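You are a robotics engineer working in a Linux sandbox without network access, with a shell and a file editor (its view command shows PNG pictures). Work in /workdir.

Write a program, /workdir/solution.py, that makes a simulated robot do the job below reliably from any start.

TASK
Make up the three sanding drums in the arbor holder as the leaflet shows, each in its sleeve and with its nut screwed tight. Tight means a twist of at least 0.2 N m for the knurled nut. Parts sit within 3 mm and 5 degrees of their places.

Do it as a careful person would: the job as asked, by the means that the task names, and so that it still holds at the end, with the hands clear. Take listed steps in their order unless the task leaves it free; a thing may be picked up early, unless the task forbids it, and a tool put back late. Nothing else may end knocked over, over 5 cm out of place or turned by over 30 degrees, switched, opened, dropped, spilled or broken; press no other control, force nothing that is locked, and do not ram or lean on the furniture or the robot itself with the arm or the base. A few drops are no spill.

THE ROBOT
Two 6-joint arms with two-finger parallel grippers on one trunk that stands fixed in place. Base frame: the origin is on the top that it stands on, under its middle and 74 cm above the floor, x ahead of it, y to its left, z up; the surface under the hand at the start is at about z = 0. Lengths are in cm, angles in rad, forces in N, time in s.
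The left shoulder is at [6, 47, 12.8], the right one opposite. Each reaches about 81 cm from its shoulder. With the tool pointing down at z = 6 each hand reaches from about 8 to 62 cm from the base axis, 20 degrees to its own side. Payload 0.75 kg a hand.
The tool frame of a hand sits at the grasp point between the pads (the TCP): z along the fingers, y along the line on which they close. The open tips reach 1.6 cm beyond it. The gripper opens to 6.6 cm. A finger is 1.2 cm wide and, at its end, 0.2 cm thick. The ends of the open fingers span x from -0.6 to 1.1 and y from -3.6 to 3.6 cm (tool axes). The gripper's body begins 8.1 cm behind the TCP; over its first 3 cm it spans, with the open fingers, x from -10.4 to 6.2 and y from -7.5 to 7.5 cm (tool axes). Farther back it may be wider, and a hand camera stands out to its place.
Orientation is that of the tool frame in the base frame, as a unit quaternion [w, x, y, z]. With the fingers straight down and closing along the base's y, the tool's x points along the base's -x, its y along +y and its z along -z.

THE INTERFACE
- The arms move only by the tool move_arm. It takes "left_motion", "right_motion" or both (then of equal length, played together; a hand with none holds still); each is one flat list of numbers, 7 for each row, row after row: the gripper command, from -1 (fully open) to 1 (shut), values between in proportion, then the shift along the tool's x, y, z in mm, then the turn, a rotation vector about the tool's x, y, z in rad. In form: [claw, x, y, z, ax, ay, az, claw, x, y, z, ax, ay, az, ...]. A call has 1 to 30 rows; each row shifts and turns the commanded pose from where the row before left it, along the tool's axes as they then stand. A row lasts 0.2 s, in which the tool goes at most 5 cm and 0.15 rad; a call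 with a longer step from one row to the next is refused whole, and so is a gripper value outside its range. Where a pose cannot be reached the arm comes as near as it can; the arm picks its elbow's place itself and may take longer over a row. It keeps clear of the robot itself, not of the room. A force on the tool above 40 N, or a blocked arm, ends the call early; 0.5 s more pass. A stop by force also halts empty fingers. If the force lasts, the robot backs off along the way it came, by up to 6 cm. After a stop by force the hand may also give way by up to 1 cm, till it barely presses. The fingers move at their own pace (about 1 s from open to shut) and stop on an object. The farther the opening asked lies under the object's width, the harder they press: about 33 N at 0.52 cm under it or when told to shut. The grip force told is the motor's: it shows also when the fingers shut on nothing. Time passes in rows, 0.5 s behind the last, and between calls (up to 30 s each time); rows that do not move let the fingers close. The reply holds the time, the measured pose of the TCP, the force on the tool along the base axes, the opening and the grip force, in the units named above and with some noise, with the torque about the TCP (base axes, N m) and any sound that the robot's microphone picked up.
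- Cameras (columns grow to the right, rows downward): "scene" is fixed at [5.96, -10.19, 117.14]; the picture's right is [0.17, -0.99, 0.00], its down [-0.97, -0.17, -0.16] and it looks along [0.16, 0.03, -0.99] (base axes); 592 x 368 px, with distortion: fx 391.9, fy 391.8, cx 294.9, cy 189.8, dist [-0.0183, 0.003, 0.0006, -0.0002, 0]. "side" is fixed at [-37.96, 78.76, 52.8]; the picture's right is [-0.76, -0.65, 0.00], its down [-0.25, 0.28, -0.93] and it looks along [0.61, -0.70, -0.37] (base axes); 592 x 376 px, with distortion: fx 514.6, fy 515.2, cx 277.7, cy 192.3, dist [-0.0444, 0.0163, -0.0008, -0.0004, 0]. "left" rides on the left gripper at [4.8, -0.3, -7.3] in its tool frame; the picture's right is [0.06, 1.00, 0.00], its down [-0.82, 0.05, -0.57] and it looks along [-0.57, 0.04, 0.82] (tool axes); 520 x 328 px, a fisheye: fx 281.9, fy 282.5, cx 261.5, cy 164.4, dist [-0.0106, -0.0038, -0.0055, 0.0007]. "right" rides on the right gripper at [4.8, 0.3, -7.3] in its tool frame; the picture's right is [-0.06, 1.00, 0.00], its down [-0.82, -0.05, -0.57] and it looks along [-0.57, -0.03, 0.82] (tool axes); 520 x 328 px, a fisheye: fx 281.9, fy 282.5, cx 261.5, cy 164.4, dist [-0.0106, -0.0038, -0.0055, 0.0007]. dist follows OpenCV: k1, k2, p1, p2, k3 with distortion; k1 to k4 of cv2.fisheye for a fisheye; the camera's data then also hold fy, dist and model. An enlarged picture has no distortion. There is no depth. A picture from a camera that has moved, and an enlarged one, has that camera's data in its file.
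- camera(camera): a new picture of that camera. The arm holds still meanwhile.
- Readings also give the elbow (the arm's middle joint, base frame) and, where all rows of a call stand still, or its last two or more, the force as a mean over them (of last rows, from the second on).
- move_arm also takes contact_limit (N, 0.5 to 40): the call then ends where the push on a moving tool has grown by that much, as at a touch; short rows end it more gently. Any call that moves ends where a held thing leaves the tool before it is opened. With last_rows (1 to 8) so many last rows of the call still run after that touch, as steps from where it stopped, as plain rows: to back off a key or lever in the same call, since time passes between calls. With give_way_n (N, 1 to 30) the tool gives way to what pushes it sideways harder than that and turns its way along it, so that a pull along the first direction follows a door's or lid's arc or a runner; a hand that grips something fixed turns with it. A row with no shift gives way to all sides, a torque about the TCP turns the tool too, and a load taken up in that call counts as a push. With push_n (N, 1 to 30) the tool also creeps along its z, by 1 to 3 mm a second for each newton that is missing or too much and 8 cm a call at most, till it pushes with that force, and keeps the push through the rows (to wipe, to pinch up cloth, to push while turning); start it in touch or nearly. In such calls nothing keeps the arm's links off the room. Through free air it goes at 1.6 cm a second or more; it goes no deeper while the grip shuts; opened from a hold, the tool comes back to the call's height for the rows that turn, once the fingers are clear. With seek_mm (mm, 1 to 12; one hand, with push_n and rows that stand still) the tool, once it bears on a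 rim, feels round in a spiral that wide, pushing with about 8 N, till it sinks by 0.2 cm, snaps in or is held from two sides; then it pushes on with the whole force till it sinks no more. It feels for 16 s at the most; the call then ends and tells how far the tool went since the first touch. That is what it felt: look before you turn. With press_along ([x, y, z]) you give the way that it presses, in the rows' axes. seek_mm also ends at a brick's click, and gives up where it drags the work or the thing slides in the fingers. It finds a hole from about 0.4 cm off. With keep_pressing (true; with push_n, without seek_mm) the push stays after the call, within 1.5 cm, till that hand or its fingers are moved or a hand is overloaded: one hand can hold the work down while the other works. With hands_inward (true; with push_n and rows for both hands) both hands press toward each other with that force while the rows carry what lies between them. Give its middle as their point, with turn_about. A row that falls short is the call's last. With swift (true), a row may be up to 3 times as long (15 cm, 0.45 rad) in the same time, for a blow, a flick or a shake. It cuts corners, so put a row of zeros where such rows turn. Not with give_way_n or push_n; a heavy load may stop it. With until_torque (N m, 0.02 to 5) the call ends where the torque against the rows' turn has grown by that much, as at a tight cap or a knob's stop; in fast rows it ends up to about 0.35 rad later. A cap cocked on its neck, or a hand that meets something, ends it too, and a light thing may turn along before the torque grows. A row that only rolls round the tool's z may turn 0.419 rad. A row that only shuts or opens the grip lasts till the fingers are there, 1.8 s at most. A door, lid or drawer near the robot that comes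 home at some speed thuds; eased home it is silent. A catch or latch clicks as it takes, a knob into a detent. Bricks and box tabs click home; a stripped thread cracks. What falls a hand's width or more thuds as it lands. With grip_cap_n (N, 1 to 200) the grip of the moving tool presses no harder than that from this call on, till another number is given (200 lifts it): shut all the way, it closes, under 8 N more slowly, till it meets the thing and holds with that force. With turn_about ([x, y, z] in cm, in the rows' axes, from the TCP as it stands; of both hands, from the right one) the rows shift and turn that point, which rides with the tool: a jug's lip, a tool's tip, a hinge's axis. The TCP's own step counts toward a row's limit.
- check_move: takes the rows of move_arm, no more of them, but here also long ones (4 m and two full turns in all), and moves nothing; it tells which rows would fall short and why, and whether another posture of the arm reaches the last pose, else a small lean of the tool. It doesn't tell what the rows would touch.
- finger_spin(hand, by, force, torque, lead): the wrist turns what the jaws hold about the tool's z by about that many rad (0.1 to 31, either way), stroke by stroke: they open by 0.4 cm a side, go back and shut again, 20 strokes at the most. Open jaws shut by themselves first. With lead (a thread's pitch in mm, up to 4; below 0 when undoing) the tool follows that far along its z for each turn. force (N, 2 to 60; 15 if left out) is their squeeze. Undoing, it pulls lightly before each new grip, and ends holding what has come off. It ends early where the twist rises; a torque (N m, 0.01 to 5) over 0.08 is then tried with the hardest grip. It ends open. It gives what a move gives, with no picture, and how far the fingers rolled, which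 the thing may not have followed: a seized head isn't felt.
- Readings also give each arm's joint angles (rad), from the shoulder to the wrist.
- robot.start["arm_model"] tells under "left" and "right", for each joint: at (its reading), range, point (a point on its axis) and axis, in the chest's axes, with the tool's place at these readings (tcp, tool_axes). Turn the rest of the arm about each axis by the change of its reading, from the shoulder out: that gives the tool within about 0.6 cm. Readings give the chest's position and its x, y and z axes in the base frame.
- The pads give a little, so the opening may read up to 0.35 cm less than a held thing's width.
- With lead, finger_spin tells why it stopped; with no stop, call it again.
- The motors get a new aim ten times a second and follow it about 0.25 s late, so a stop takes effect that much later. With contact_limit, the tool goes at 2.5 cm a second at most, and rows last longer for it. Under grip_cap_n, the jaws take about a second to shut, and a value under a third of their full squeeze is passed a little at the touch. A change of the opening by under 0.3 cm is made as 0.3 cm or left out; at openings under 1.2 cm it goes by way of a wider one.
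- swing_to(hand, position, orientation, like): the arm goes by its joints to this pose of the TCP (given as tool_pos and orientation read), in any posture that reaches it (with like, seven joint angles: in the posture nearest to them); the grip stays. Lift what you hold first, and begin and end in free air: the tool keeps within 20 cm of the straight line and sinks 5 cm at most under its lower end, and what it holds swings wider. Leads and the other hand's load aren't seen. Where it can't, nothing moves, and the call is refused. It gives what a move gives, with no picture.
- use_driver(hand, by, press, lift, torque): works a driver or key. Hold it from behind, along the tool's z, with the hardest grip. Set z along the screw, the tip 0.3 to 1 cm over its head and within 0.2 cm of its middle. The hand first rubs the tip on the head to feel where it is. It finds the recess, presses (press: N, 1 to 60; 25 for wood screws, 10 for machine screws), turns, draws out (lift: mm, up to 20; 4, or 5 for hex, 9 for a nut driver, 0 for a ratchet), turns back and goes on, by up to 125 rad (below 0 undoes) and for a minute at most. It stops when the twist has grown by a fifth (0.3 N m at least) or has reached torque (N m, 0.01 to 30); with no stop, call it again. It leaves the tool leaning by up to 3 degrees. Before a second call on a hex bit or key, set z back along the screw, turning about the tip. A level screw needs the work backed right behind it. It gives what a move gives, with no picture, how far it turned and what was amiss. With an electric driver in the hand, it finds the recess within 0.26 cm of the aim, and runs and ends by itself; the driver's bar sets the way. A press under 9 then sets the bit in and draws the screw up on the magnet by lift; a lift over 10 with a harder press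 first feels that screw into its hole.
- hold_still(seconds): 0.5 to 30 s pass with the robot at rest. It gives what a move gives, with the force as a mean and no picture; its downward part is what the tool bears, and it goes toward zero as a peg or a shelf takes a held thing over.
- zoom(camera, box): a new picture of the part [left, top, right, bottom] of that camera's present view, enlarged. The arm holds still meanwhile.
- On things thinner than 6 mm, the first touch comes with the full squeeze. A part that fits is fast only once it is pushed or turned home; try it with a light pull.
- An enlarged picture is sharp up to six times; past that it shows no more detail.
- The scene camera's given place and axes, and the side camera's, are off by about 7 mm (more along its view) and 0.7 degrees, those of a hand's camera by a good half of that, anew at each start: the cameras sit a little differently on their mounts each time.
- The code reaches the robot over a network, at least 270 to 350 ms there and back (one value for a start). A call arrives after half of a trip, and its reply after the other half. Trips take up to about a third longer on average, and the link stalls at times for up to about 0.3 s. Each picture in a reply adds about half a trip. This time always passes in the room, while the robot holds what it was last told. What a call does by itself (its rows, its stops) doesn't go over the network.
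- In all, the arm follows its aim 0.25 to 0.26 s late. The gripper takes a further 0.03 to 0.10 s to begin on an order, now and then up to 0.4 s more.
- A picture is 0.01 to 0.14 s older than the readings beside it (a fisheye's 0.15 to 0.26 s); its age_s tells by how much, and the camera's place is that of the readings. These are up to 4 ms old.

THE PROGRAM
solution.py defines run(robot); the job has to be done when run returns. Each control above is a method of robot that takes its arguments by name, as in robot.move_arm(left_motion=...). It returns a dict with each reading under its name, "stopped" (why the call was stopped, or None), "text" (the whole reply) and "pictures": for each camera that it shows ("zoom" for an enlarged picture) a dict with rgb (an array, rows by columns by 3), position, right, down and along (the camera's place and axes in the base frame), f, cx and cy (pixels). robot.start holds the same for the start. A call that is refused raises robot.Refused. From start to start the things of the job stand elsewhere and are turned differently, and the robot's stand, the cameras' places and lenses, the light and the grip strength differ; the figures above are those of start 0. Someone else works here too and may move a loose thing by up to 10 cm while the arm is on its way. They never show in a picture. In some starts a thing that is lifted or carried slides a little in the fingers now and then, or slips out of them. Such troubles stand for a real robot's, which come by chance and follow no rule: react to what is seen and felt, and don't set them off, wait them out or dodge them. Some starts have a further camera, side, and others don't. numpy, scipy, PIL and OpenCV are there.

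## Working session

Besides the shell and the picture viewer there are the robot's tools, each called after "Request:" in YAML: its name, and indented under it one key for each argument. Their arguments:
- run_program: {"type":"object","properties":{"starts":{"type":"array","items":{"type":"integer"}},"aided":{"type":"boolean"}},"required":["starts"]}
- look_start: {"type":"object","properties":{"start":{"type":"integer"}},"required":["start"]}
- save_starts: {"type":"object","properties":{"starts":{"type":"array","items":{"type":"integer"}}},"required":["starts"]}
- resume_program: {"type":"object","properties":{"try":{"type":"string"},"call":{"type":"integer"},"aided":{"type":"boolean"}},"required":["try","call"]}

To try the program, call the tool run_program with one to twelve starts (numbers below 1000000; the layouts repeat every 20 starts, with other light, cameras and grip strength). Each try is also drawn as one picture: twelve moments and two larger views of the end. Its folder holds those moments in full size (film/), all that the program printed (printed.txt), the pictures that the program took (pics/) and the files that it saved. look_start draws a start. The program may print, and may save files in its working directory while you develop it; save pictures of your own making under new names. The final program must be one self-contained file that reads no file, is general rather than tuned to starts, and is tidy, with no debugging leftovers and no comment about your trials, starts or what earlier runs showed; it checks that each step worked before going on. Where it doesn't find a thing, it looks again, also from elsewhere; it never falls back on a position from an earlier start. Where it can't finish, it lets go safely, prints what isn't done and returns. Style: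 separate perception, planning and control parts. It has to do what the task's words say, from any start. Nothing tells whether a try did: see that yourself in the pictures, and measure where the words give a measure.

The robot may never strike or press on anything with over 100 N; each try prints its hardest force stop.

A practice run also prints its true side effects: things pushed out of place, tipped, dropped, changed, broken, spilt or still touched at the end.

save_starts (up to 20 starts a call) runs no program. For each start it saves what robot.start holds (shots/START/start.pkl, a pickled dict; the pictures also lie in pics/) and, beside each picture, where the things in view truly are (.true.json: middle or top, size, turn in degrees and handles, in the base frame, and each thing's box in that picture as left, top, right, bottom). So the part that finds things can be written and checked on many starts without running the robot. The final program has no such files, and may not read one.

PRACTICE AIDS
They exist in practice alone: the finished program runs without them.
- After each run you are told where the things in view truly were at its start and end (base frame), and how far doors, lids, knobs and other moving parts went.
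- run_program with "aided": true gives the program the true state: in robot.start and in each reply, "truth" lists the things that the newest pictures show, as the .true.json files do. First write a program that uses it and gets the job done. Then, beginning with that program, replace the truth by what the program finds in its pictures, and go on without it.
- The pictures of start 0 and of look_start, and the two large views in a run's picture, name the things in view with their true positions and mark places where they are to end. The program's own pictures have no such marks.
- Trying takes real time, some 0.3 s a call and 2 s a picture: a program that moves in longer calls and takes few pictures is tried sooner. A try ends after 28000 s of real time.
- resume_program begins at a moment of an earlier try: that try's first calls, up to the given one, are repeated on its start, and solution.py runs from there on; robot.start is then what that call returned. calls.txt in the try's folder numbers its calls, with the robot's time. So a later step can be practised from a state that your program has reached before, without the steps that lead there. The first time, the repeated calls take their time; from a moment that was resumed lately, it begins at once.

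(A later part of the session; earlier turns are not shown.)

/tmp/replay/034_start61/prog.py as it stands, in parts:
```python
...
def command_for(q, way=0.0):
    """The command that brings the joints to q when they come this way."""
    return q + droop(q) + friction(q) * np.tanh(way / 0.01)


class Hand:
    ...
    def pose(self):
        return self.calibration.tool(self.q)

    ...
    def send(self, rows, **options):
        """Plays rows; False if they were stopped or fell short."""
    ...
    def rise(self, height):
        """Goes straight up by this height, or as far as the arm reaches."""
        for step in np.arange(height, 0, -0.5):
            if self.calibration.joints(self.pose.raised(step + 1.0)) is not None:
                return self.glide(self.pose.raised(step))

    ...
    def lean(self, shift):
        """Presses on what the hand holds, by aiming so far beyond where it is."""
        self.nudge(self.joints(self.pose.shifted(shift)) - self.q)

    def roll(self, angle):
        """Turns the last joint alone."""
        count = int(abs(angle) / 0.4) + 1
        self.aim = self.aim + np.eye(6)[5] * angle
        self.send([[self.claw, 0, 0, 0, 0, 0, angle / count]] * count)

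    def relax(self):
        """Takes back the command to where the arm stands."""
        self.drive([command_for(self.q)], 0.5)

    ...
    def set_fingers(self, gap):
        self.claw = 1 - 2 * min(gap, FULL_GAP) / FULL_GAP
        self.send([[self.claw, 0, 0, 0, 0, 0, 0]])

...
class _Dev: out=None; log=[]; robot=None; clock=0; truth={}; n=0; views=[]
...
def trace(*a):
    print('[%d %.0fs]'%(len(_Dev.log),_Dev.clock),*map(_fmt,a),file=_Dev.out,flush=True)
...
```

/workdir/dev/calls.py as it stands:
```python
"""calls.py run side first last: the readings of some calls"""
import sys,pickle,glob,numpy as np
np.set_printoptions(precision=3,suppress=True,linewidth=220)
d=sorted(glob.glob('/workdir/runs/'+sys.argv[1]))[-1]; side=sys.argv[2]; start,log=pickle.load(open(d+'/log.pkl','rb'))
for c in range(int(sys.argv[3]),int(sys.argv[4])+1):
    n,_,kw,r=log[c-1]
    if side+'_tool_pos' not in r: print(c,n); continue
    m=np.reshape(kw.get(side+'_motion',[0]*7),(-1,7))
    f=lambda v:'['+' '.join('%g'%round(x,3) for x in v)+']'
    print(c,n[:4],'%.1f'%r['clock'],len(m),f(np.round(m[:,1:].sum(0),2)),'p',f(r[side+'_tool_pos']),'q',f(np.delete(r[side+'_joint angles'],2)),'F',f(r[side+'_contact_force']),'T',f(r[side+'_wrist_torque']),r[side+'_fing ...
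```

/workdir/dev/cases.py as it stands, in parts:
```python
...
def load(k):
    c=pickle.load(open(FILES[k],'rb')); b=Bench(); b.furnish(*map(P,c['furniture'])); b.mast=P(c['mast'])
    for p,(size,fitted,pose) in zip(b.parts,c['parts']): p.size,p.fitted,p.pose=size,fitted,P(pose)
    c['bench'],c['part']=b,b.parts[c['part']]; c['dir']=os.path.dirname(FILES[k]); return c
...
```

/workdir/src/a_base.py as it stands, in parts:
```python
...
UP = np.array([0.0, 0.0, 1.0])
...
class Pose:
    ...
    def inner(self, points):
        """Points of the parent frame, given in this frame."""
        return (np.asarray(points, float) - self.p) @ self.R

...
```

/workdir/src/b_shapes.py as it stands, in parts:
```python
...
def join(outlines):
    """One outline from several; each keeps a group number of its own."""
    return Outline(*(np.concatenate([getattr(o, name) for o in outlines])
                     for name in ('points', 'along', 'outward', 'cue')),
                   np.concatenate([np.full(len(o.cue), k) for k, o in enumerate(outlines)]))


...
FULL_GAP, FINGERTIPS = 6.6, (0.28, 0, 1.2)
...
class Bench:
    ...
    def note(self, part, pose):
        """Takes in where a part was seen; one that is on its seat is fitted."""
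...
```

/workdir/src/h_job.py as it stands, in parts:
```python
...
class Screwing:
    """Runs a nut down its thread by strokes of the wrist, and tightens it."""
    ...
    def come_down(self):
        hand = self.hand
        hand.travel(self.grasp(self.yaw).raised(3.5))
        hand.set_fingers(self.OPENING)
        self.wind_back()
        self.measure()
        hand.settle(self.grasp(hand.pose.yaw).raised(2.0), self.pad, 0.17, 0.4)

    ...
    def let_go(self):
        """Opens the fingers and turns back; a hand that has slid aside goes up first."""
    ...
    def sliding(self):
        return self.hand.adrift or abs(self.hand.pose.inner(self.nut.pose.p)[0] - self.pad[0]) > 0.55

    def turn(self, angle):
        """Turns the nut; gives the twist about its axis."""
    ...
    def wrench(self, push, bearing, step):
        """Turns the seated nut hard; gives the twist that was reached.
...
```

```bash
cd /workdir && awk '/===== tighten/{n++} n==1' runs/034_start62/out.txt | cut -c1-175 | tail -n +25 | head -130
```

```text
[492 857s]    roll 2.590 twist 0.024 F [-1.2  1.   5.2] gap 2.460 [ 0.22 -0.03  2.01]
[498 868s]   settle 2 [-1.12 -0.27  0.75]
[499 868s]    nut [-0.66  0.06  3.96] 0.011 0.870 tool [-1.45  2.24 25.18] idle -0.060
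[502 874s]    roll -0.724 twist -0.043 F [ 1.1 -2.6  3.7] gap 2.460 [ 0.06 -0.06  2.09]
[503 875s]    roll 1.175 twist -0.039 F [-0.9 -0.8  2.1] gap 2.460 [0.09 0.11 2.09]
[504 877s]    roll 2.587 twist 0.002 F [-1.1 -0.3  4.2] gap 2.460 [0.17 0.05 2.05]
[508 885s]   settle 0 [-0.75 -1.19  1.03]
[509 885s]    nut [-0.8   0.02  2.75] 0.010 0.870 tool [-1.36  1.52 24.76] idle 0.060
[512 891s]    roll -0.716 twist -0.024 F [ 2.1 -4.   0.4] gap 2.460 [-0.03  0.01  2.13]
[513 892s]    roll 0.166 twist -0.013 F [ 1.8 -3.7  1. ] gap 2.460 [-0.01  0.07  2.11]
[514 893s]    roll 0.463 twist -0.003 F [ 0.7 -2.9  1.6] gap 2.460 [-0.04  0.09  2.1 ]
[515 894s]    roll 0.764 twist -0.012 F [-1.5 -0.8  0.5] gap 2.460 [-0.05  0.12  2.1 ]
[516 895s]    roll 1.066 twist -0.015 F [ 0.2 -0.2  0.8] gap 2.460 [-0.03  0.16  2.1 ]
[517 896s]    roll 1.368 twist 0.013 F [0.9 0.1 0.5] gap 2.460 [0.01 0.17 2.1 ]
[518 898s]    roll 1.670 twist 0.013 F [1.3 0.1 0.6] gap 2.460 [0.06 0.17 2.1 ]
[519 899s]    roll 1.970 twist 0.028 F [ 0.7 -3.4  1.7] gap 2.460 [0.11 0.15 2.09]
[520 900s]    roll 2.269 twist -0.025 F [ 0.2 -0.7  1. ] gap 2.460 [0.12 0.11 2.07]
[521 901s]    roll 2.569 twist -0.034 F [ 0.4 -1.2 -0.3] gap 2.460 [0.15 0.08 2.07]
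[525 908s]   settle 0 [-0.88 -1.21  0.12]
[526 908s]    nut [-0.89  0.08  1.5 ] 0.012 0.896 tool [-1.67  1.61 22.63] idle 0.080
[529 913s]    roll -2.307 twist 0.010 F [ 1.5 -4.2  3.1] gap 2.490 [ 0.05 -0.03  2.12]
[530 914s]    roll -2.012 twist -0.018 F [ 0.3 -3.5  2.1] gap 2.490 [ 0.03 -0.06  2.11]
[531 915s]    roll -1.712 twist -0.001 F [ 1.5 -2.9  2.4] gap 2.490 [ 0.03 -0.07  2.11]
[532 916s]    roll -1.410 twist -0.002 F [ 2.3 -3.   2. ] gap 2.490 [ 0.02 -0.06  2.11]
[533 918s]    roll -1.112 twist -0.039 F [ 0.6 -3.9  0.9] gap 2.490 [ 0.   -0.05  2.1 ]
[534 919s]    roll -0.813 twist -0.010 F [ 0.5 -2.7  0.8] gap 2.490 [ 0.01 -0.03  2.1 ]
[535 920s]    roll -0.510 twist -0.020 F [ 1.  -2.7  0.5] gap 2.460 [-0.   0.   2.1]
[536 921s]    roll -0.208 twist -0.018 F [ 1.1 -4.6  1.3] gap 2.490 [-0.01  0.03  2.1 ]
[537 922s]    roll 0.086 twist -0.028 F [ 0.3 -3.4  1.2] gap 2.460 [-0.02  0.04  2.1 ]
[538 923s]    roll 0.389 twist -0.007 F [ 0.5 -3.3  1.2] gap 2.460 [-0.01  0.06  2.1 ]
[539 924s]    roll 0.691 twist -0.028 F [ 1.8 -2.8  1.5] gap 2.460 [0.   0.09 2.1 ]
[540 925s]    roll 0.993 twist 0.022 F [ 2.  -3.5  0.7] gap 2.460 [0.01 0.1  2.1 ]
[541 926s]    roll 1.292 twist 0.022 F [ 1.5 -2.6 -0.1] gap 2.460 [0.03 0.11 2.09]
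[542 927s]    roll 1.580 twist 0.152 F [-0.3 -1.1 -0.4] gap 2.460 [0.05 0.1  2.09]
[543 929s]    roll 1.740 twist 0.128 F [ 2.2 -2.6  0.1] gap 2.520 [-0.02  0.05  2.07]
[549 938s]   settle 2 [-0.55 -0.77 -0.08]
[550 938s]    nut [-0.55 -0.13  0.8 ] 0.018 0.904 tool [-1.28  1.77 21.23] idle 0.050
[553 943s]    roll -2.506 twist 0.060 F [ 6.1 -6.9 -0.8] gap 2.520 [ 0.33 -0.3   2.08]
[554 944s]    roll -2.384 twist 0.046 F [ 6.5 -4.3 -0.4] gap 2.490 [ 0.35 -0.32  2.08]
[555 946s]    roll -2.267 twist 0.123 F [ 6.3 -4.6 -1.9] gap 2.460 [ 0.37 -0.33  2.08]
[556 947s]    roll -2.154 twist 0.185 F [ 6.7 -5.7 -1.1] gap 2.460 [ 0.41 -0.28  2.1 ]
[557 948s]    roll -2.030 twist 0.124 F [ 7.2 -5.7 -1.6] gap 2.490 [ 0.45 -0.21  2.11]
[558 949s]    roll -1.915 twist 0.153 F [ 8.4 -8.7 -0.3] gap 2.520 [ 0.53 -0.16  2.1 ]
[559 950s]    roll -1.791 twist 0.095 F [ 7.9 -6.5 -2.6] gap 2.520 [ 0.66 -0.2   2.1 ]
[560 951s]    roll -1.665 twist 0.087 F [ 6.8 -5.5 -3.3] gap 2.460 [ 0.62 -0.27  2.12]
[561 952s]    roll -1.553 twist 0.222 F [ 8.  -5.5 -4.1] gap 2.460 [ 0.56 -0.31  2.14]
[562 953s]    roll -1.438 twist 0.229 F [ 9.5 -8.7 -2.1] gap 2.490 [ 0.62 -0.24  2.17]
[565 958s]    way 1 0.000
[570 966s]    nut [-0.6   0.15  0.96] 0.011 0.883 tool [ 0.21 -2.59 57.33] idle 0.070
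[572 969s]   settle 2 [-0.53 -1.44 -0.28]
[574 972s]   settle 2 [-0.4   1.47 -1.44]
[575 972s]    nut [-0.93  0.38 -0.04] 0.014 0.922 tool [-0.78  4.09 19.33] idle 0.010
[578 977s]    roll -2.412 twist -0.009 F [ 2.4 -3.8 -0.7] gap 2.490 [ 0.47 -0.18  1.88]
[579 978s]    roll -2.218 twist 0.095 F [ 4.5 -4.8 -2.9] gap 2.460 [ 0.49 -0.19  1.88]
[580 979s]    roll -2.019 twist 0.214 F [ 6.1 -5.6 -1.2] gap 2.490 [ 0.58 -0.13  1.89]
[581 980s]    roll -1.824 twist 0.140 F [ 6.8 -6.7 -2. ] gap 2.520 [ 0.74 -0.09  1.88]
[582 981s]    roll -1.620 twist 0.078 F [ 7.3 -7.1 -3.8] gap 2.460 [ 1.   -0.17  1.91]
[585 986s]    way 1 0.000
[590 994s]    nut [-0.65 -0.03  1.27] 0.009 0.892 tool [-0.17 -2.34 55.72] idle 0.070
[592 998s]   settle 2 [-0.96 -0.78 -0.33]
[594 1000s]   settle 2 [ 1.16 -0.51  1.58]
[595 1000s]    nut [-0.86  0.12  0.72] 0.015 0.904 tool [ 0.61  2.06 22.63] idle 0.040
[598 1006s]    roll -2.503 twist 0.121 F [  7.  -10.2  -0.2] gap 2.520 [ 0.43 -0.19  2.02]
[599 1007s]    roll -2.382 twist 0.089 F [ 6.8 -7.8 -2.5] gap 2.520 [ 0.48 -0.16  2.01]
[600 1008s]    roll -2.258 twist -0.007 F [ 7.3 -6.2  0.1] gap 2.490 [ 0.57 -0.15  2.02]
[601 1009s]    roll -2.140 twist 0.140 F [ 7.9 -7.8 -1.7] gap 2.440 [ 0.62 -0.2   2.04]
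[602 1010s]    roll -2.026 twist 0.156 F [ 8.6 -8.6 -2.1] gap 2.460 [ 0.73 -0.15  2.05]
[603 1011s]    roll -1.901 twist 0.123 F [ 7.6 -6.4 -3.3] gap 2.490 [ 0.87 -0.18  2.04]
[606 1016s]    way 1 0.000
[611 1025s]    nut [-0.52  0.14  1.18] 0.007 0.900 tool [ 0.23 -2.58 56.59] idle 0.040
[613 1028s]   settle 2 [-0.5  -0.58  0.09]
[615 1030s]   settle 2 [ 0.53  0.2  -0.32]
[616 1030s]    nut [-0.54  0.06  0.66] 0.014 0.904 tool [ 0.13  2.85 20.66] idle 0.030
[619 1035s]    roll -2.414 twist 0.126 F [ 4.6 -6.2  1. ] gap 2.520 [ 0.3  -0.08  1.99]
[620 1036s]    roll -2.211 twist 0.060 F [ 4.9 -6.   0.1] gap 2.490 [ 0.32 -0.06  1.98]
[621 1038s]    roll -2.019 twist 0.169 F [ 5.4 -5.6 -2.2] gap 2.460 [ 0.42 -0.06  1.99]
[622 1039s]    roll -1.819 twist 0.167 F [ 5.2 -5.5 -3.4] gap 2.520 [ 0.57 -0.12  1.98]
[623 1040s]    roll -1.614 twist 0.043 F [ 5.9 -7.1 -1.8] gap 2.520 [ 0.62 -0.09  2.  ]
[624 1041s]    roll -1.424 twist 0.209 F [  8.9 -10.8  -1.7] gap 2.460 [ 0.66 -0.12  2.02]
[627 1046s]    way 1 0.000
[632 1054s]    nut [-0.87  0.1   1.05] 0.007 0.900 tool [ 1.23 -2.42 57.44] idle 0.040
[633 1056s]   settle 1 [ 0.09 -1.12 -0.57]
[635 1059s]   settle 2 [-0.71  0.4   0.1 ]
[636 1059s]    nut [-0.93 -0.01  0.47] 0.014 0.904 tool [-1.4   3.04 20.95] idle 0.050
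[639 1064s]    roll -2.505 twist 0.164 F [ 5.7 -7.7 -1.7] gap 2.520 [ 0.64 -0.24  1.88]
[640 1065s]    roll -2.381 twist 0.075 F [ 8.  -8.3 -1.4] gap 2.520 [ 0.71 -0.24  1.86]
[641 1066s]    roll -2.260 twist 0.017 F [ 8.  -7.4 -1.1] gap 2.460 [ 0.82 -0.23  1.86]
[644 1071s]    way 1 0.000
[649 1080s]    nut [-1.01  0.37  1.28] 0.006 0.896 tool [ 0.47 -1.45 56.91] idle 0.050
[651 1083s]   settle 2 [-0.79 -0.33  0.42]
[654 1087s]   settle 3 [-0.69  0.83 -1.47]
[655 1087s]    nut [-0.97  0.21  0.56] 0.015 0.904 tool [-1.5   3.64 19.62] idle 0.040
[658 1092s]    roll -2.416 twist 0.128 F [ 6.1 -8.2  1.2] gap 2.520 [ 0.38 -0.1   1.86]
[659 1094s]    roll -2.210 twist 0.045 F [ 4.8 -4.8 -0.9] gap 2.490 [ 0.58 -0.06  1.89]
[660 1095s]    roll -2.011 twist 0.153 F [ 5.  -4.3 -1.4] gap 2.440 [ 0.72 -0.11  1.89]
[661 1096s]    roll -1.812 twist 0.149 F [ 7.2 -5.3 -3. ] gap 2.490 [ 0.9  -0.13  1.89]
[664 1100s]    way 1 0.000
[669 1109s]    nut [-0.73  0.06  1.23] 0.007 0.900 tool [ 0.75 -0.79 57.92] idle 0.040
[670 1111s]   settle 1 [-0.1  -0.54 -3.45]
[672 1114s]   settle 2 [-0.7   1.39  0.43]
[673 1114s]    nut [-0.69  0.03  0.89] 0.015 0.883 tool [-1.3   3.96 21.46] idle 0.020
[676 1119s]    roll -2.503 twist 0.135 F [ 6.6 -6.9 -0.3] gap 2.520 [ 0.56 -0.22  2.04]
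[677 1120s]    roll -2.381 twist 0.076 F [ 6.6 -6.7 -0.6] gap 2.520 [ 0.61 -0.22  2.08]
[678 1121s]    roll -2.255 twist 0.044 F [ 6.5 -5.9  0. ] gap 2.460 [ 0.7  -0.22  2.07]
[679 1122s]    roll -2.142 twist 0.112 F [ 7.3 -8.3 -0.7] gap 2.440 [ 0.81 -0.27  2.04]
[682 1127s]    way 1 0.000
[687 1136s]    nut [-0.87  0.12  1.28] 0.010 0.900 tool [ 1.22 -3.   57.13] idle 0.040
[688 1138s]   settle 1 [-0.58 -0.63 -3.02]
[697 1148s]   settle 9 [-0.06  0.88 -1.15]
[698 1148s]    nut [-0.83 -0.06  0.63] 0.015 0.913 tool [-0.69  3.43 19.94] idle 0.040
[701 1153s]    roll -2.421 twist 0.150 F [ 4.6 -6.4 -1. ] gap 2.520 [ 0.42 -0.08  1.92]
[702 1154s]    roll -2.217 twist 0.039 F [ 5.5 -5.2 -1. ] gap 2.520 [ 0.61 -0.11  1.89]
[703 1155s]    roll -2.019 twist 0.165 F [ 6.2 -5.3 -0.1] gap 2.460 [ 0.69 -0.1   1.88]
[704 1157s]    roll -1.819 twist 0.216 F [ 6.8 -5.1 -2.5] gap 2.490 [ 0.87 -0.12  1.91]
[707 1162s] SCREWED [0.14 0.15 0.16 0.16 0.21 0.21 0.22 0.23] [0.06 0.09 0.06]
[707 1162s] ===== nut medium right 0.000 0.513
[707 1162s]    way 1 0.000
[709 1177s]    way 4 0.000
[712 1185s] sight nut <[39.38 -2.72 -0.09] tilt 0.1 yaw 0> moved [-0.15 -0.04 -0.05] 205 228
[713 1188s]   settle 1 [1.28 0.36 1.53]
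[714 1188s] sight nut <[39.37 -2.73 -0.09] tilt 0.1 yaw 0> moved [-0. -0. -0.] 207 228
[720 1196s]   settle 5 [-0.61 -0.61 -0.13]
[721 1198s] gap 2.460 width 2.600
[723 1200s] hold nut [-0.16  0.54  0.53 -0.1   0.36  0.  ] 168 169 0.994 gap 2.460
[723 1200s]    way 3 0.000
[725 1205s] hold nut [-0.2   0.04 -1.81  0.02 -0.32  0.  ] 165 170 0.971 gap 2.460
[726 1205s]   holder 0.066 [-0.12 -0.01 -0.02 -0.02 -0.    0.01] 92 92
[728 1209s]   settle 2 [-0.3  -1.26  1.72]
[729 1211s]    lower [ 0.36 -0.12  2.68] F [0.8 0.  1.7]
[730 1212s]    lower [0.57 0.67 0.21] F [0.4 0.8 1.9]
```

```bash
cd /workdir && for f in x11 x12 x13; do echo "--- $f"; cat dev/$f.py; done; cat dev/tw.py | head -30; cat dev/resume.py; ls runs | grep -E "^02[0-9]" | tr '\n' ' '
```

```text
--- x11
RESUME=('028_start41',514)
_take=Screwing.take_hold
def rel(h):
    p=np.array(_Dev.log[-1][3][h.side+'_tool_pos'])
    y={t['name'].split()[-1]:t['yaw'] for t in _Dev.truth if np.linalg.norm(np.array(t['centre'][:2])-p[:2])<4.5}
    return (y['nut']-y['arbor'])%360
def again(s): s.let_go(); _take(s)
def undo(s,goal):
    h=s.hand
    for k in range(6):
        h.set_fingers(4.4); h.relax(); h.roll(0.5-h.aim[5]); _take(s)
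        for j in range(14):
            if 25<(rel(h)-goal)%360<180 or s.sliding(): break
            h.roll(-0.4 if (rel(h)-goal+180)%360-180<8 else -0.2)
        ok=25<(rel(h)-goal)%360<180; trace('EXP   undo',j,rel(h))
        again(s)
        if ok: return
def steps(s,n,step):
    out=[]
    for k in range(n):
        t=s.turn(step); out.append('%d:%d'%(rel(s.hand),100*t))
        if s.sliding(): break
    return ' '.join(out)+' at %s'%s.hand.pose.inner(s.nut.pose.p)
def to_seat(s,goal):
    while 22<(rel(s.hand)-goal)%360<180: s.turn(0.12)
def take_hold(s):
    if len(_Dev.log)<RESUME[1]: return _take(s)
    h=s.hand; _take(s); tw=[0,0]
    while min(tw[-2:])<0.09:
        if h.aim[5]>2.3: again(s)
        tw.append(s.turn(0.15))
    goal=rel(h); trace('EXP goal',goal); again(s)
    def A(): trace('EXP slow',steps(s,22,0.05))
    def B():
        for k in range(4): trace('EXP fast',steps(s,1,1.59)); again(s)
    def C():
        for k in range(3): t=s.wrench(); trace('EXP wrench',t,rel(h)); again(s)
    def D():
        for k in range(3): h.lean(h.pose.R@(0,0.6,0)-0.15*UP); trace('EXP leanfast',steps(s,2,0.399)); again(s)
    def E():
        for k in range(3): h.lean(-0.15*UP); trace('EXP 0.2',steps(s,6,0.2)); again(s)
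    def F():
        for k in range(2):
            r=h.robot.finger_spin(hand=h.side,by=1.5,force=30,torque=0.35,lead=1.25); h.note(r); trace('EXP spin',rel(h),r['text'][:300].replace('\n',' '))
            h.aim,h.adrift=command_for(h.q),True; h.claw=1-2*4.4/FULL_GAP; h.set_fingers(4.4); h.rise(3.5); s.come_down(); _take(s)
    for f in (A,B,C,D,E,F):
        undo(s,goal); to_seat(s,goal); f(); again(s)
    raise SystemError
Screwing.take_hold=take_hold
--- x12
# injected drops, no screwing
import random as _rnd
_given_up=set(); _dropped=set(); _R=_rnd.Random(5)
Job.PATIENCE,Job.MOST_STEPS=60,200
def _tight(s,nut): nut.tight=True
Job.tighten=_tight
_lack=Bench.lacking
Bench.lacking=lambda s,kind:[z for z in _lack(s,kind) if z not in _given_up]
_tbj=Hand.travel_by_joints; _send=Hand.send
def tbj(s,goal,without=()):
    s.inject=s.load is not None and id(s.load) not in _dropped
    try: _tbj(s,goal,without)
    finally: s.inject=False
def send(s,rows,**o):
    if getattr(s,'inject',False) and len(rows)>4:
        s.inject=False; _dropped.add(id(s.load)); _R.seed(int(abs(s.q[0])*1e5)); k=_R.randrange(1,min(28,len(rows)-2))
        claw=1-2*min(6.6,s.gap+1.5)/6.6
        _send(s,rows[:k]+[[claw,*r[1:]] for r in rows[k:k+2]]); trace('INJECT drop',s.load,(s.pose@s.hold).p)
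        _send(s,[[1,0,0,0,0,0,0]]*3); s.aim,s.adrift=command_for(s.q),True
        return False
    return _send(s,rows,**o)
Hand.travel_by_joints,Hand.send=tbj,send
_step=Job.step
def step(s):
    try: _step(s)
    except Impasse as e:
        b=s.bench; kind=[k for k in KINDS if b.lacking(k)][0]
        part=(b.missing() or [p for p in b.parts if p.kind==kind and not p.fitted])[0]
        trace('IMPASSE',e,part.pose or 'missing'); z=part.size or b.lacking(part.kind)[0]; _given_up.add(z)
        for p in b.parts:
            if p is part or (p.size==z and not p.fitted): p.kind='junk'; p.pose=p.pose or Pose((200,0,0))
Job.step=step
--- x13
# data collection: injected drops, overhead tiles and hand views of each
import random as _rnd
_R=_rnd.Random(5); _send=Hand.send; _tiles=[]
def send(s,rows,**o):
    if getattr(s,'inject',0) and s.load and len(rows)>2:
        s.inject-=1
        if not s.inject:
            k=_R.randrange(1,min(28,len(rows)-1)); claw=1-2*min(6.6,s.gap+1.5)/6.6
            _send(s,rows[:k]+[[claw,*r[1:]] for r in rows[k:k+2]]); trace('INJECT drop',s.load,(s.pose@s.hold).p); s.fell=(s.pose@s.hold).p
            _send(s,[[1,0,0,0,0,0,0]]*3); s.aim,s.adrift=command_for(s.q),True
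            return False
    return _send(s,rows,**o)
_zoom=Lookout.overhead
def shot_of(): return dict(_last[0])
_last=[None]; _pi=Picture.__init__
def pi(s,shot): _pi(s,shot); s.shot=shot
Picture.__init__=pi
_tl=Lookout.tiles
def tiles(s): t=list(_tl(s)); _tiles.append(t); return t
Lookout.tiles=tiles
def tp(P): return None if P is None else (P.p.copy(),P.R.copy())
def pack(p): return dict(shot={k:(np.asarray(v,np.uint8) if k=='rgb' else v) for k,v in p.shot.items()},pose=tp(p.pose),tool=tp(getattr(p,'tool',None)))
def truth(job): job.lookout.overhead(); return list(_Dev.truth)
def work(job):
    b=job.bench; job.prepare(); _R.seed(int(abs(job.hands['left'].q[1])*1e6)); v=_R.choice((0,0,1,2)); trace('VARIANT',v)
    _pickle.dump([pack(p) for p in _tiles[0]],open('ref.pkl','wb'))
    while any(b.lacking(k) for k in KINDS[:v]):
        try: job.step()
        except Trouble as t: trace('TROUBLE',t); job.withdraw()
    Hand.send=send; n=0
    for kind,count in zip(KINDS,((3,1,1,2),(0,3,2,2),(0,0,3,3))[v]):
        loose=[p for p in b.parts if p.kind==kind and not p.fitted and p.pose]; _R.shuffle(loose)
        for part in loose[:count]:
            size=part.size or _R.choice(SIZES)
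            berth=Berth(b.seat('arbor',size).raised({'arbor':0,'drum':2.7,'sleeve':2.9,'nut':8.7}[kind]),LEAD_IN[kind],size)
            e=errand_to(job.planners,part,takings(job.planners,part,part.pose,HANDLING[kind].grips),berth)
            if e is None: continue
            make_way(job.hands.values(),None); before=truth(job); hand=job.worker(e.side); hand.fell=None
            hand.inject=_R.choice((1,2,2,2)); c=Carry(hand,part,e.grip)
            try: c.pick(); hand.travel(c.tool_for(berth,e.yaw).raised(berth.depth+2))
            except Trouble as t: trace('TROUBLE',t)
            hand.inject=0; job.withdraw(); part.pose=None
            if hand.fell is None: part.pose=Pose((200,0,0)); continue
            make_way(job.hands.values(),None); hand.robot.hold_still(seconds=3); after=truth(job)
            moved=[(min([np.linalg.norm(np.subtract(t['centre'],u['centre'])) for u in before if u['name']==t['name']]+[99]),k) for k,t in enumerate(after) if kind in t['name'] and part.size in t['name']]
            t=after[max(moved)[1]] if moved and max(moved)[0]>0.05 else None
            trace('LANDED',part,t and (t['centre'],t['tilt']))
            case=dict(part=b.parts.index(part),truth=t,fell=hand.fell,tiles=[pack(p) for p in job.lookout.tiles()],views=[],
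                      parts=[(p.size,p.fitted,tp(p.pose)) for p in b.parts],furniture=[tp(p) for p in b.furniture.values()],mast=tp(b.mast),
                      calibration={s:h.calibration.values for s,h in job.hands.items()})
            part.pose=Pose((200,0,0))
            if t:
                target=np.array([*(t['centre'][:2]+np.array([_R.gauss(0,.4),_R.gauss(0,.4)])),2.0]); case['target']=target
                for h in sorted(job.hands.values(),key=lambda h:np.linalg.norm(h.linkage.shoulder-target)):
                    qs=h.planner.lookouts(target,3)
                    if qs:
                        try:
                            for q in qs:
                                job.worker(h.side).travel_by_joints(q); p=h.look(target+block_points((-6,-6,-2),(6,6,4),8),1.0); case['views'].append(dict(pack(p),gap=h.gap,side=h.side))
                        except Trouble as t2: trace('TROUBLE',t2); job.withdraw()
                        break
                part.pose=Pose(np.array(t['centre'])-part.shape.middle*(t['tilt']<30 or t['tilt']>150)) if kind!='arbor' else Pose(np.array(t['centre'])-(0,0,4.6 if t['tilt']<60 else 7))
            n+=1; _pickle.dump(case,open('case%d.pkl'%n,'wb'))
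    raise Impasse('data collected')
Job.work=work
Job.undone=lambda s:['test']
"""tw.py run: twist per stroke"""
import sys,glob,re
d=sorted(glob.glob('/workdir/runs/'+sys.argv[1]))[-1]; row=[]; last=''
for l in open(d+'/out.txt'):
    l=re.sub(r' +',' ',l).replace('[ ','[').replace(' ]',']')
    if ' roll ' in l:
        w=l.split(); row.append(int(round(100*float(w[5])))); last=l[l.index('F'):].strip()
    elif ' nut [' in l or 'tighten' in l or 'SCREWED' in l or 'TROUBLE' in l:
        if row: print('      ',*row,'|',last); row=[]
        print(l.strip()[:110])
RESUME=('017_start1',423)
import dataclasses
_new=HANDLING['nut']; HANDLING['nut']=dataclasses.replace(_new,pad=(0.08,0,1.6)); _screw=Carry.screw
def _s(self,seat): HANDLING['nut']=_new; return _screw(self,seat)
Carry.screw=_s
020_start1 021_start1 022_start22 022_start23 022_start26 022_start27 022_start28 022_start30 022_start31 022_start32 022_start33 022_start34 022_start35 022_start36 023_start2 023_start3 023_start9 024_start3 025_start3 026_start10 026_start11 026_start12 026_start13 026_start14 026_start4 026_start5 026_start6 026_start7 026_start8 027_start8 028_start15 028_start16 028_start17 028_start18 028_start19 028_start40 028_start41 028_start42 028_start43 028_start44 028_start46 028_start5 029_start41 
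```

```bash
cd /workdir && grep EXP runs/029_start41/out.txt | cut -c1-260; python3 dev/calls.py 029_start41 left 520 521;  python3 dev/calls.py 029_start41 right 520 521; python3 dev/rel.py "030_*" | head -40
```

```text
[551 864s] EXP goal 199.000
[576 897s] EXP   undo 3 232.000
[609 934s] EXP slow 216:5 213:3 204:-2 204:2 203:4 202:8 202:8 200:8 200:16 200:4 200:9 199:6 200:6 200:8 200:2 200:10 198:20 197:19 197:26 196:22 195:22 195:15 at [ 0.48 -0.14  2.21]
[627 957s] EXP   undo 2 225.000
[638 972s] EXP fast 194:6 at [ 1.34 -0.43  2.08]
[657 997s] EXP fast 194:22 at [ 0.78 -0.1   1.74]
[672 1017s] EXP fast 194:0 at [ 2.13 -0.55  1.59]
[686 1038s] EXP fast 193:0 at [ 2.05 -0.7   2.29]
[721 1085s] EXP   undo 4 236.000
[744 1112s] EXP wrench 0.190 196.000
[762 1133s] EXP wrench 0.187 195.000
[779 1153s] EXP wrench 0.181 195.000
[812 1199s] EXP   undo 3 237.000
[827 1218s] EXP leanfast 203:4 194:20 at [ 0.31 -0.25  2.09]
[839 1232s] EXP leanfast 194:22 194:2 at [ 0.63 -0.01  1.82]
[850 1246s] EXP leanfast 194:17 194:-1 at [ 0.54 -0.01  2.08]
[877 1280s] EXP   undo 4 230.000
[895 1301s] EXP 0.2 206:8 199:13 200:7 198:14 195:25 194:14 at [ 0.28 -0.04  1.96]
[910 1318s] EXP 0.2 194:3 194:11 193:11 194:0 194:1 194:3 at [0.22 0.01 2.07]
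[923 1334s] EXP 0.2 194:6 194:10 193:14 194:-5 194:0 193:-2 at [ 0.04 -0.09  2.04]
[951 1368s] EXP   undo 4 229.000
[964 1389s] EXP spin 195.000 clock: 1389.1 left_tool_pos: [29.02, 61.11, 24.87] left_orientation: [0.002, -0.272, 0.962, 0.0] left_contact_force: [0.3, -0.2, 0.2] left_mean force: [0.08, -0.04, -0.05] left_wrist_torque: [0.0, 0.01, 0.01] left_finger_gap: 4.3 l
[977 1440s] EXP spin 194.000 clock: 1440.2 left_tool_pos: [29.02, 61.11, 24.87] left_orientation: [0.002, -0.272, 0.962, 0.0] left_contact_force: [-0.5, -0.2, 0.1] left_mean force: [0.05, 0.06, -0.1] left_wrist_torque: [-0.01, -0.02, 0.0] left_finger_gap: 4.3 
520 move 829.6 1 [0 0 0 0 0 0] p [29.02 61.11 24.87] q [-0.552 -0.295 1.812 0.002 1.621 -0.002] F [0 0 -1.2] T [0.02 0.01 -0.01] 4.3 0.1 
521 move 830.6 1 [0 0 0 0 0 0] p [29.02 61.11 24.87] q [-0.552 -0.295 1.812 0.002 1.621 -0.002] F [0.4 0.5 0.6] T [0.01 0 0.01] 4.3 0.1 
520 move 829.6 1 [0 0 0 0 0 0.15] p [37.24 -1.11 10.37] q [0.949 0.764 0.808 0.065 1.546 -2.717] F [3.4 4.2 0.5] T [0.01 0 0.04] 4.4 0.2 
521 move 830.6 1 [-0.96 -3.04 -7.82 0 0 -0] p [37.11 -1.16 10.84] q [0.951 0.763 0.796 0.063 1.566 -2.71] F [-0.1 -1.5 -1.9] T [0.04 0 -0.02] 4.4 0.0 
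start17 sma 25N n 53 35:4 18:4 7:12 5:16 3:29 1:19 0:9
start17 med 25N n 46 29:2 14:10 6:22 4:21 2:3 0:5
start17 lar 25N n 70 44:2 27:3 10:11 8:15 6:24 4:18 2:14 0:11
start41 med 23N n 41 36:5 19:6 8:10 4:21 2:12 0:21
start41 lar 23N n 40 39:5 22:1 9:16 5:17 3:8 1:17 0:3
start41 sma 23N n 35 31:1 13:2 5:10 3:15 1:26 0:9
start42 sma 23N n 93 36:4 19:6 9:12 6:17 4:0 2:15 0:8
start42 med 23N n 49 35:1 18:4 9:13 6:16 4:23 2:20 0:10
start42 lar 23N n 59 36:3 18:5 10:18 8:18 6:23 4:18 2:9 0:12
start45 sma 33N n 17 27:4 11:13 6:28 3:33 1:31 0:24
start45 med 33N n 43 35:1 18:5 11:9 9:13 5:21 3:24 1:27 0:11
start45 lar 33N n 27 35:7 18:10 9:16 5:25 3:24 1:15 0:28
start46 sma 34N n 28 38:3 21:7 11:9 9:20 6:18 4:23 2:24 0:10
start46 med 33N n 18 29:0 12:7 4:36 2:35 0:22
start46 lar 33N n 51 41:6 25:-1 13:13 9:21 6:23 4:23 2:26 0:23
start47 sma 30N n 39 32:2 16:9 10:4 6:16 4:16 2:16 0:25
start47 med 30N n 55 30:-1 15:16 10:18 7:20 5:22 3:18 1:16 0:14
start47 lar 30N n 46 44:-1 28:5 14:12 10:10 6:18 4:17 2:12 0:25
start48 med 26N n 77 37:4 20:2 10:19 8:7 5:16 3:8 1:15 -1:10
start48 lar 26N n 38 33:5 17:9 3:3 1:16 0:15
start48 sma 26N n 60 38:2 20:5 10:15 8:23 6:22 4:18 2:6 0:18
start49 med 33N n 31 34:4 16:5 6:24 4:21 2:31 0:10
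start49 lar 33N n 55 36:2 17:8 10:10 7:19 5:14 3:18 1:20 0:17
start49 sma 33N n 30 34:5 16:6 8:20 4:18 2:28 0:19
start50 sma 30N n 18 34:3 17:3 3:27 0:28
start50 lar 30N n 22 33:2 17:7 10:8 8:12 5:24 3:24 1:43 0:32
start50 med 30N n 43 35:3 17:7 9:14 6:21 4:30 2:19 0:20
start51 med 33N n 49 36:4 20:4 13:9 6:22 4:23 2:22 0:13
start51 lar 33N n 51 29:6 15:11 13:14 11:19 9:16 7:26 4:30 2:24 0:22
```

```bash
cd /workdir && cat build.py; python3 - <<'E'
import pickle,glob
g={}
for d in sorted(glob.glob('runs/0[23]*_*')):
    try: s,log=pickle.load(open(d+'/log.pkl','rb'))
    except Exception: continue
    m=max([e[3].get(k+'_grip_force',0) for e in log for k in ('left','right')]+[0])
    if m>12: g[int(d.split('start')[1])]=round(m)
print(sorted(g.values())); print({k:v for k,v in g.items() if v<24})
E
grep -n "tighten" runs/034_start62/out.txt; python3 dev/calls.py 034_start62 left 696 707 | cut -c1-200;  python3 dev/calls.py 034_start62 right 704 704 | cut -c1-200
```

```text
"""build.py final | dev [experiment.py]: joins src/*.py into solution.py"""
import sys,glob,re,ast
mode=sys.argv[1]
text='\n'.join(open(f).read().rstrip('\n')+'\n\n' for f in sorted(glob.glob('/workdir/src/*.py'))).rstrip('\n')+'\n'
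if mode=='final':
    tree=ast.parse(text); drop=set()
    for n in ast.walk(tree):
        if isinstance(n,ast.Expr) and isinstance(n.value,ast.Call) and getattr(n.value.func,'id','') in('trace','draw'):
            drop|=set(range(n.lineno,n.end_lineno+1))
    text=''.join(l for k,l in enumerate(text.splitlines(True),1) if k not in drop)
    ast.parse(text)
else:
    for f in sys.argv[2:]: text+='\n\n'+open(f).read()
    text+='\n\n'+open('/workdir/dev/harness.py').read()
open('/workdir/solution.py','w').write(text)
print(len(text.splitlines()),'lines')
[21, 22, 23, 24, 24, 24, 24, 24, 26, 26, 26, 27, 27, 28, 30, 31, 31, 31, 31, 31, 32, 32, 33, 34, 34, 34, 34, 34, 34, 34, 34, 34, 34, 34, 34, 34, 34, 34, 34, 34, 34, 34]
{55: 23, 61: 22, 62: 21}
373:[439 766s] ===== tighten small nut left
532:[739 1224s] ===== tighten medium nut right
716:[1079 1742s] ===== tighten large nut right
696 move 1147.1 1 [0.59 0.7 2.03 -0 -0 0] p [27.89 4.03 11.04] q [1.108 0.476 1.286 -0.021 1.391 2.592] F [-0.8 1.4 0] T [0.08 0.02 0] 4.44 0.0 
697 move 1148.2 1 [0.6 0.63 2.03 -0 -0 0] p [27.81 4.04 10.63] q [1.108 0.485 1.286 -0.017 1.395 2.592] F [-1.8 5.1 -1] T [-0.01 -0.04 0.04] 4.44 0.1 
698 zoom
699 move 1150.8 3 [0 0 0 0 0 0] p [27.81 4.04 10.6] q [1.108 0.487 1.283 -0.017 1.398 2.592] F [-0.8 0.5 2] T [0.11 0.11 -0.02] 2.49 19.8 
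700 move 1152.2 2 [-2.13 7.23 -5.52 0.01 0.02 0] p [27.71 4.17 10.59] q [1.11 0.471 1.311 -0.019 1.372 2.599] F [4.8 -6.3 0] T [0.01 -0.01 -0.04] 2.49 19.9 
701 move 1153.3 1 [0 0 0 0 0 0.2] p [27.8 4.13 10.61] q [1.11 0.469 1.312 -0.024 1.367 2.421] F [4.6 -6.4 -1] T [0.03 0.12 0.23] 2.52 19.8 
702 move 1154.3 1 [0 0 0 0 0 0.2] p [27.94 4.3 10.59] q [1.107 0.469 1.312 -0.024 1.37 2.217] F [5.5 -5.2 -1] T [0.05 -0.07 0.14] 2.52 19.8 
703 move 1155.4 1 [0 0 0 0 0 0.2] p [28.1 4.32 10.58] q [1.103 0.469 1.312 -0.024 1.367 2.019] F [6.2 -5.3 -0.1] T [0.07 0.01 0.28] 2.46 19.5 
704 move 1156.6 1 [0 0 0 0 0 0.2] p [28.32 4.38 10.61] q [1.101 0.469 1.312 -0.03 1.365 1.819] F [6.8 -5.1 -2.5] T [0.06 0.02 0.35] 2.49 20.2 
705 move 1158.1 1 [0 0 0 0 0 0] p [27.34 4.1 10.61] q [1.119 0.469 1.314 -0.021 1.374 1.812] F [1.3 -3.2 -0.4] T [-0.07 -0.06 0.05] 4.38 0.1 
706 move 1159.2 1 [-2.86 -2.04 1.32 0.01 -0 -0] p [27.35 4.02 10.58] q [1.119 0.468 1.316 -0.019 1.367 1.805] F [2.4 -5.1 0.3] T [0.08 0.01 0.04] 4.38 0.1 
707 move 1161.9 9 [-0.58 -1.83 -53.78 0.02 0 -0] p [27.34 4.08 15.23] q [1.117 0.436 1.211 -0.019 1.496 1.805] F [0 0.9 -2] T [0 -0.01 0.02] 4.38 0.2 
704 move 1156.6 1 [0 0 0 0 0 0] p [29 -61.06 24.82] q [-0.55 -0.3 1.819 0.002 1.613 0] F [0.2 0.7 -0.8] T [-0.01 0.01 0.02] 4.18 0.1 
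```

```bash
cd /workdir && sed -i "s#glob.glob('/workdir/src/\*.py')#glob.glob('/workdir/'+os.environ.get('SRC','src')+'/*.py')#; s/^import sys,glob,re,ast/import sys,glob,re,ast,os/" build.py && cat > dev/x16.py <<'E'
RESUME=('034_start62',696)
_take=Screwing.take_hold
def rel(h):
    p=np.array(_Dev.log[-1][3][h.side+'_tool_pos'])
    y={t['name'].split()[-1]:t['yaw'] for t in _Dev.truth if np.linalg.norm(np.array(t['centre'][:2])-p[:2])<4.5}
    return (y['nut']-y['arbor'])%360
def again(s): s.let_go(); _take(s)
def undo(s,goal):
    h=s.hand
    for k in range(10):
        h.set_fingers(4.4); h.relax(); h.roll(0.5-h.aim[5]); _take(s)
        for j in range(14):
            if 25<(rel(h)-goal)%360<180 or s.sliding(): break
            h.roll(-0.4 if (rel(h)-goal+180)%360-180<8 else -0.2)
        ok=25<(rel(h)-goal)%360<180; trace('EXP   undo',j,rel(h))
        again(s)
        if ok: return
def steps(s,n,step,reads=0):
    out=[]; h=s.hand
    for k in range(n):
        t=[s.turn(step)]+[s.turn(0.0) for _ in range(reads)]; out.append('%d:%d'%(rel(s.hand),100*np.mean(t)))
        if s.sliding(): break
    return ' '.join(out)+' at %s'%s.hand.pose.inner(s.nut.pose.p)
def to_seat(s,goal):
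    while 30<(rel(s.hand)-goal)%360<180: s.turn(0.12)
def take_hold(s):
    _take(s)
    if len(_Dev.log)<RESUME[1]: return
    h=s.hand; goal=rel(h); trace('EXP goal',goal,'idle',np.median(s.idle_twists))
    for k in range(2): t=s.wrench(*s.WRENCHINGS[k]); trace('EXP wrench',t,rel(h)); again(s)
    def swift(n,a):
        h.aim=h.aim+np.eye(6)[5]*a*n; h.send([[1,0,0,0,0,0,a]]*n,swift=True)
    for k in range(3): trace('EXP fast',steps(s,1,1.59)); again(s)
    for k in range(3): h.lean(h.pose.R@(0,0.6,0)-0.15*UP); trace('EXP leanfast',steps(s,2,0.799)); again(s)
    for k in range(3):
        h.roll(0.4); r=[]
        for j in range(4):
            h.aim=h.aim+0; h.send([[1,0,0,0,0,0,a] for a in (-0.15,0.41,0,-0.26)*3]); r.append(rel(h))
            if s.sliding(): break
        trace('EXP hammer',r); again(s)
    for k in range(2):
        r=h.robot.finger_spin(hand=h.side,by=1.5,force=30,torque=0.35,lead=1.25); h.note(r); trace('EXP spin',rel(h),r['text'][-400:].replace('\n',' '))
        h.aim,h.adrift=command_for(h.q),True; h.claw=1-2*4.4/FULL_GAP; h.set_fingers(4.4); h.rise(3.5); s.come_down(); _take(s)
    for k in range(2):
        undo(s,goal); to_seat(s,goal); h.lean(h.pose.R@(0,0.3*k,0)-0.15*UP); trace('EXP slow',steps(s,36,0.03,3)); again(s)
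    raise SystemError
Screwing.take_hold=take_hold
E
SRC=src_034 python3 build.py dev dev/x16.py
```

```text
2488 lines
```

Request:
resume_program:
  try: "034_start62"
  call: 696
  aided: true

```text
start 62: the program ran to its end; ended at 2046 s after 650 calls; force stops 0; side effects: drum nut1 is still touched; picture: runs/036_start62/film.png
truly, at the start (base frame, cm): arbor middle [15.5, 12.0, 5.0], turned -90.0 degrees; small rubber drum middle [33.3, 13.5, 2.7], turned -2.0 degrees; small sanding sleeve middle [24.6, -29.0, 2.5], turned -120.0 degrees; arbor middle [15.5, 6.5, 5.0], turned -73.0 degrees; medium rubber drum middle [9.7, -7.7, 2.7], turned 91.0 degrees; medium sanding sleeve middle [2.4, -24.4, 2.5], turned -137.0 degrees; arbor middle [15.5, 1.0, 5.0], turned -56.0 degrees; large rubber drum middle [29.0, 20.5, 2.7], turned -39.0 degrees; large sanding sleeve middle [37.7, -17.5, 2.5], turned -156.0 degrees; knurled nut middle [40.8, -3.8, 0.7], turned -115.0 degrees; knurled nut middle [33.0, -24.8, 0.7], turned -144.0 degrees; knurled nut middle [19.4, -7.6, 0.7], turned 42.0 degrees; leaflet middle [54.5, -10.5, 13.3], turned -90.0 degrees
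truly, at the end (base frame, cm): arbor middle [27.6, 3.5, 5.4], turned -29.0 degrees; small rubber drum middle [27.6, 3.5, 6.2], turned 34.0 degrees; small sanding sleeve middle [27.6, 3.5, 6.2], turned -75.0 degrees; arbor middle [27.6, -6.0, 5.4], turned -150.0 degrees; medium rubber drum middle [27.7, -6.0, 6.2], turned 72.0 degrees; medium sanding sleeve middle [27.7, -6.0, 6.2], turned -150.0 degrees; arbor middle [27.6, -15.5, 5.4], turned -90.0 degrees; large rubber drum middle [27.6, -15.4, 6.2], turned -1.0 degrees; large sanding sleeve middle [27.6, -15.4, 6.2], turned -178.0 degrees; knurled nut middle [40.8, -3.8, 0.7], turned -115.0 degrees; knurled nut middle [27.6, 3.5, 9.5], turned -2.0 degrees; knurled nut middle [19.4, -7.6, 0.7], turned 42.0 degrees; leaflet middle [54.5, -10.5, 13.3], turned -90.0 degrees; locker door middle [22.0, -96.2, 3.7], turned -93.0 degrees
  self.take_hold()
    ~~~~~~~~~~~~~~^^
  File "solution.py", line 2423, in take_hold
    raise SystemError
SystemError
```

```bash
cd /workdir && grep -E "EXP|Error" $(ls -d runs/036*)/out.txt | cut -c1-420 | head -50
```

```text
[699 1181s] EXP goal 25.000 idle 0.060
[704 1187s] EXP wrench 0.144 25.000
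[724 1216s] EXP wrench 0.202 25.000
[741 1242s] EXP fast 25:27 at [ 1.15 -0.2   2.2 ]
[756 1264s] EXP fast 24:3 at [ 1.4  -0.28  1.9 ]
[770 1286s] EXP fast 24:16 at [ 1.01 -0.06  2.1 ]
[796 1321s] EXP leanfast 24:16 24:2 at [ 0.16 -0.08  1.92]
[807 1335s] EXP leanfast 24:21 23:0 at [ 0.04 -0.07  2.04]
[819 1350s] EXP leanfast 24:20 22:22 at [ 0.99 -0.18  2.  ]
[837 1384s] EXP hammer [23.0, 22.0, 23.0, 23.0]
[850 1409s] EXP hammer [22.0, 23.0, 22.0, 22.0]
[861 1431s] EXP hammer [22.0, 23.0, 22.0, 22.0]
[871 1452s] EXP spin 23.000 , -0.001] right_contact_force: [0.5, -0.4, 0.0] right_mean force: [0.08, 0.19, 0.02] right_wrist_torque: [-0.03, 0.01, 0.0] right_finger_gap: 4.18 right_grip_force: 0.1 right_joint angles: [-0.55, -0.3, 0.0, 1.819, 0.002, 1.613, 0.0] right_elbow: [3.29, -45.32, 43.19] chest position: [-0.0, 0.0, 12.79] chest axes: [[1.0, 0.0, 0.0], [0.0, 1.0, 0.0], [0.0, 0.0, 1.0]] fingers rolled: 1.501 st
[885 1480s] EXP spin 22.000 .001] right_contact_force: [-0.3, 0.9, 0.5] right_mean force: [-0.11, -0.01, -0.11] right_wrist_torque: [0.01, 0.02, -0.04] right_finger_gap: 4.18 right_grip_force: 0.1 right_joint angles: [-0.55, -0.3, 0.0, 1.819, 0.002, 1.613, 0.0] right_elbow: [3.29, -45.32, 43.19] chest position: [-0.0, 0.0, 12.79] chest axes: [[1.0, 0.0, 0.0], [0.0, 1.0, 0.0], [0.0, 0.0, 1.0]] fingers rolled: 1.501 st
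[910 1516s] EXP   undo 5 23.000
[938 1558s] EXP   undo 7 24.000
[969 1604s] EXP   undo 8 25.000
[995 1644s] EXP   undo 3 61.000
[1157 1824s] EXP slow 50:1 48:2 46:4 45:5 43:3 41:4 41:0 39:1 37:5 37:5 35:9 35:6 33:9 33:9 33:12 31:14 31:14 31:11 31:14 29:13 29:14 29:14 28:16 28:11 27:16 27:15 27:15 26:10 26:14 25:13 26:14 26:9 25:4 26:9 26:11 25:11 at [ 0.23 -0.09  1.48]
[1178 1852s] EXP   undo 6 51.000
[1338 2035s] EXP slow 53:0 53:0 53:1 53:-1 53:0 53:0 53:0 49:3 48:3 46:0 45:3 43:3 42:6 41:7 40:5 38:6 37:8 36:9 35:10 34:8 34:10 33:11 33:11 32:7 32:8 32:5 32:7 32:10 31:11 31:13 30:11 29:13 29:16 28:17 28:16 28:15 at [ 0.51 -0.19  2.32]
    raise SystemError
SystemError
```

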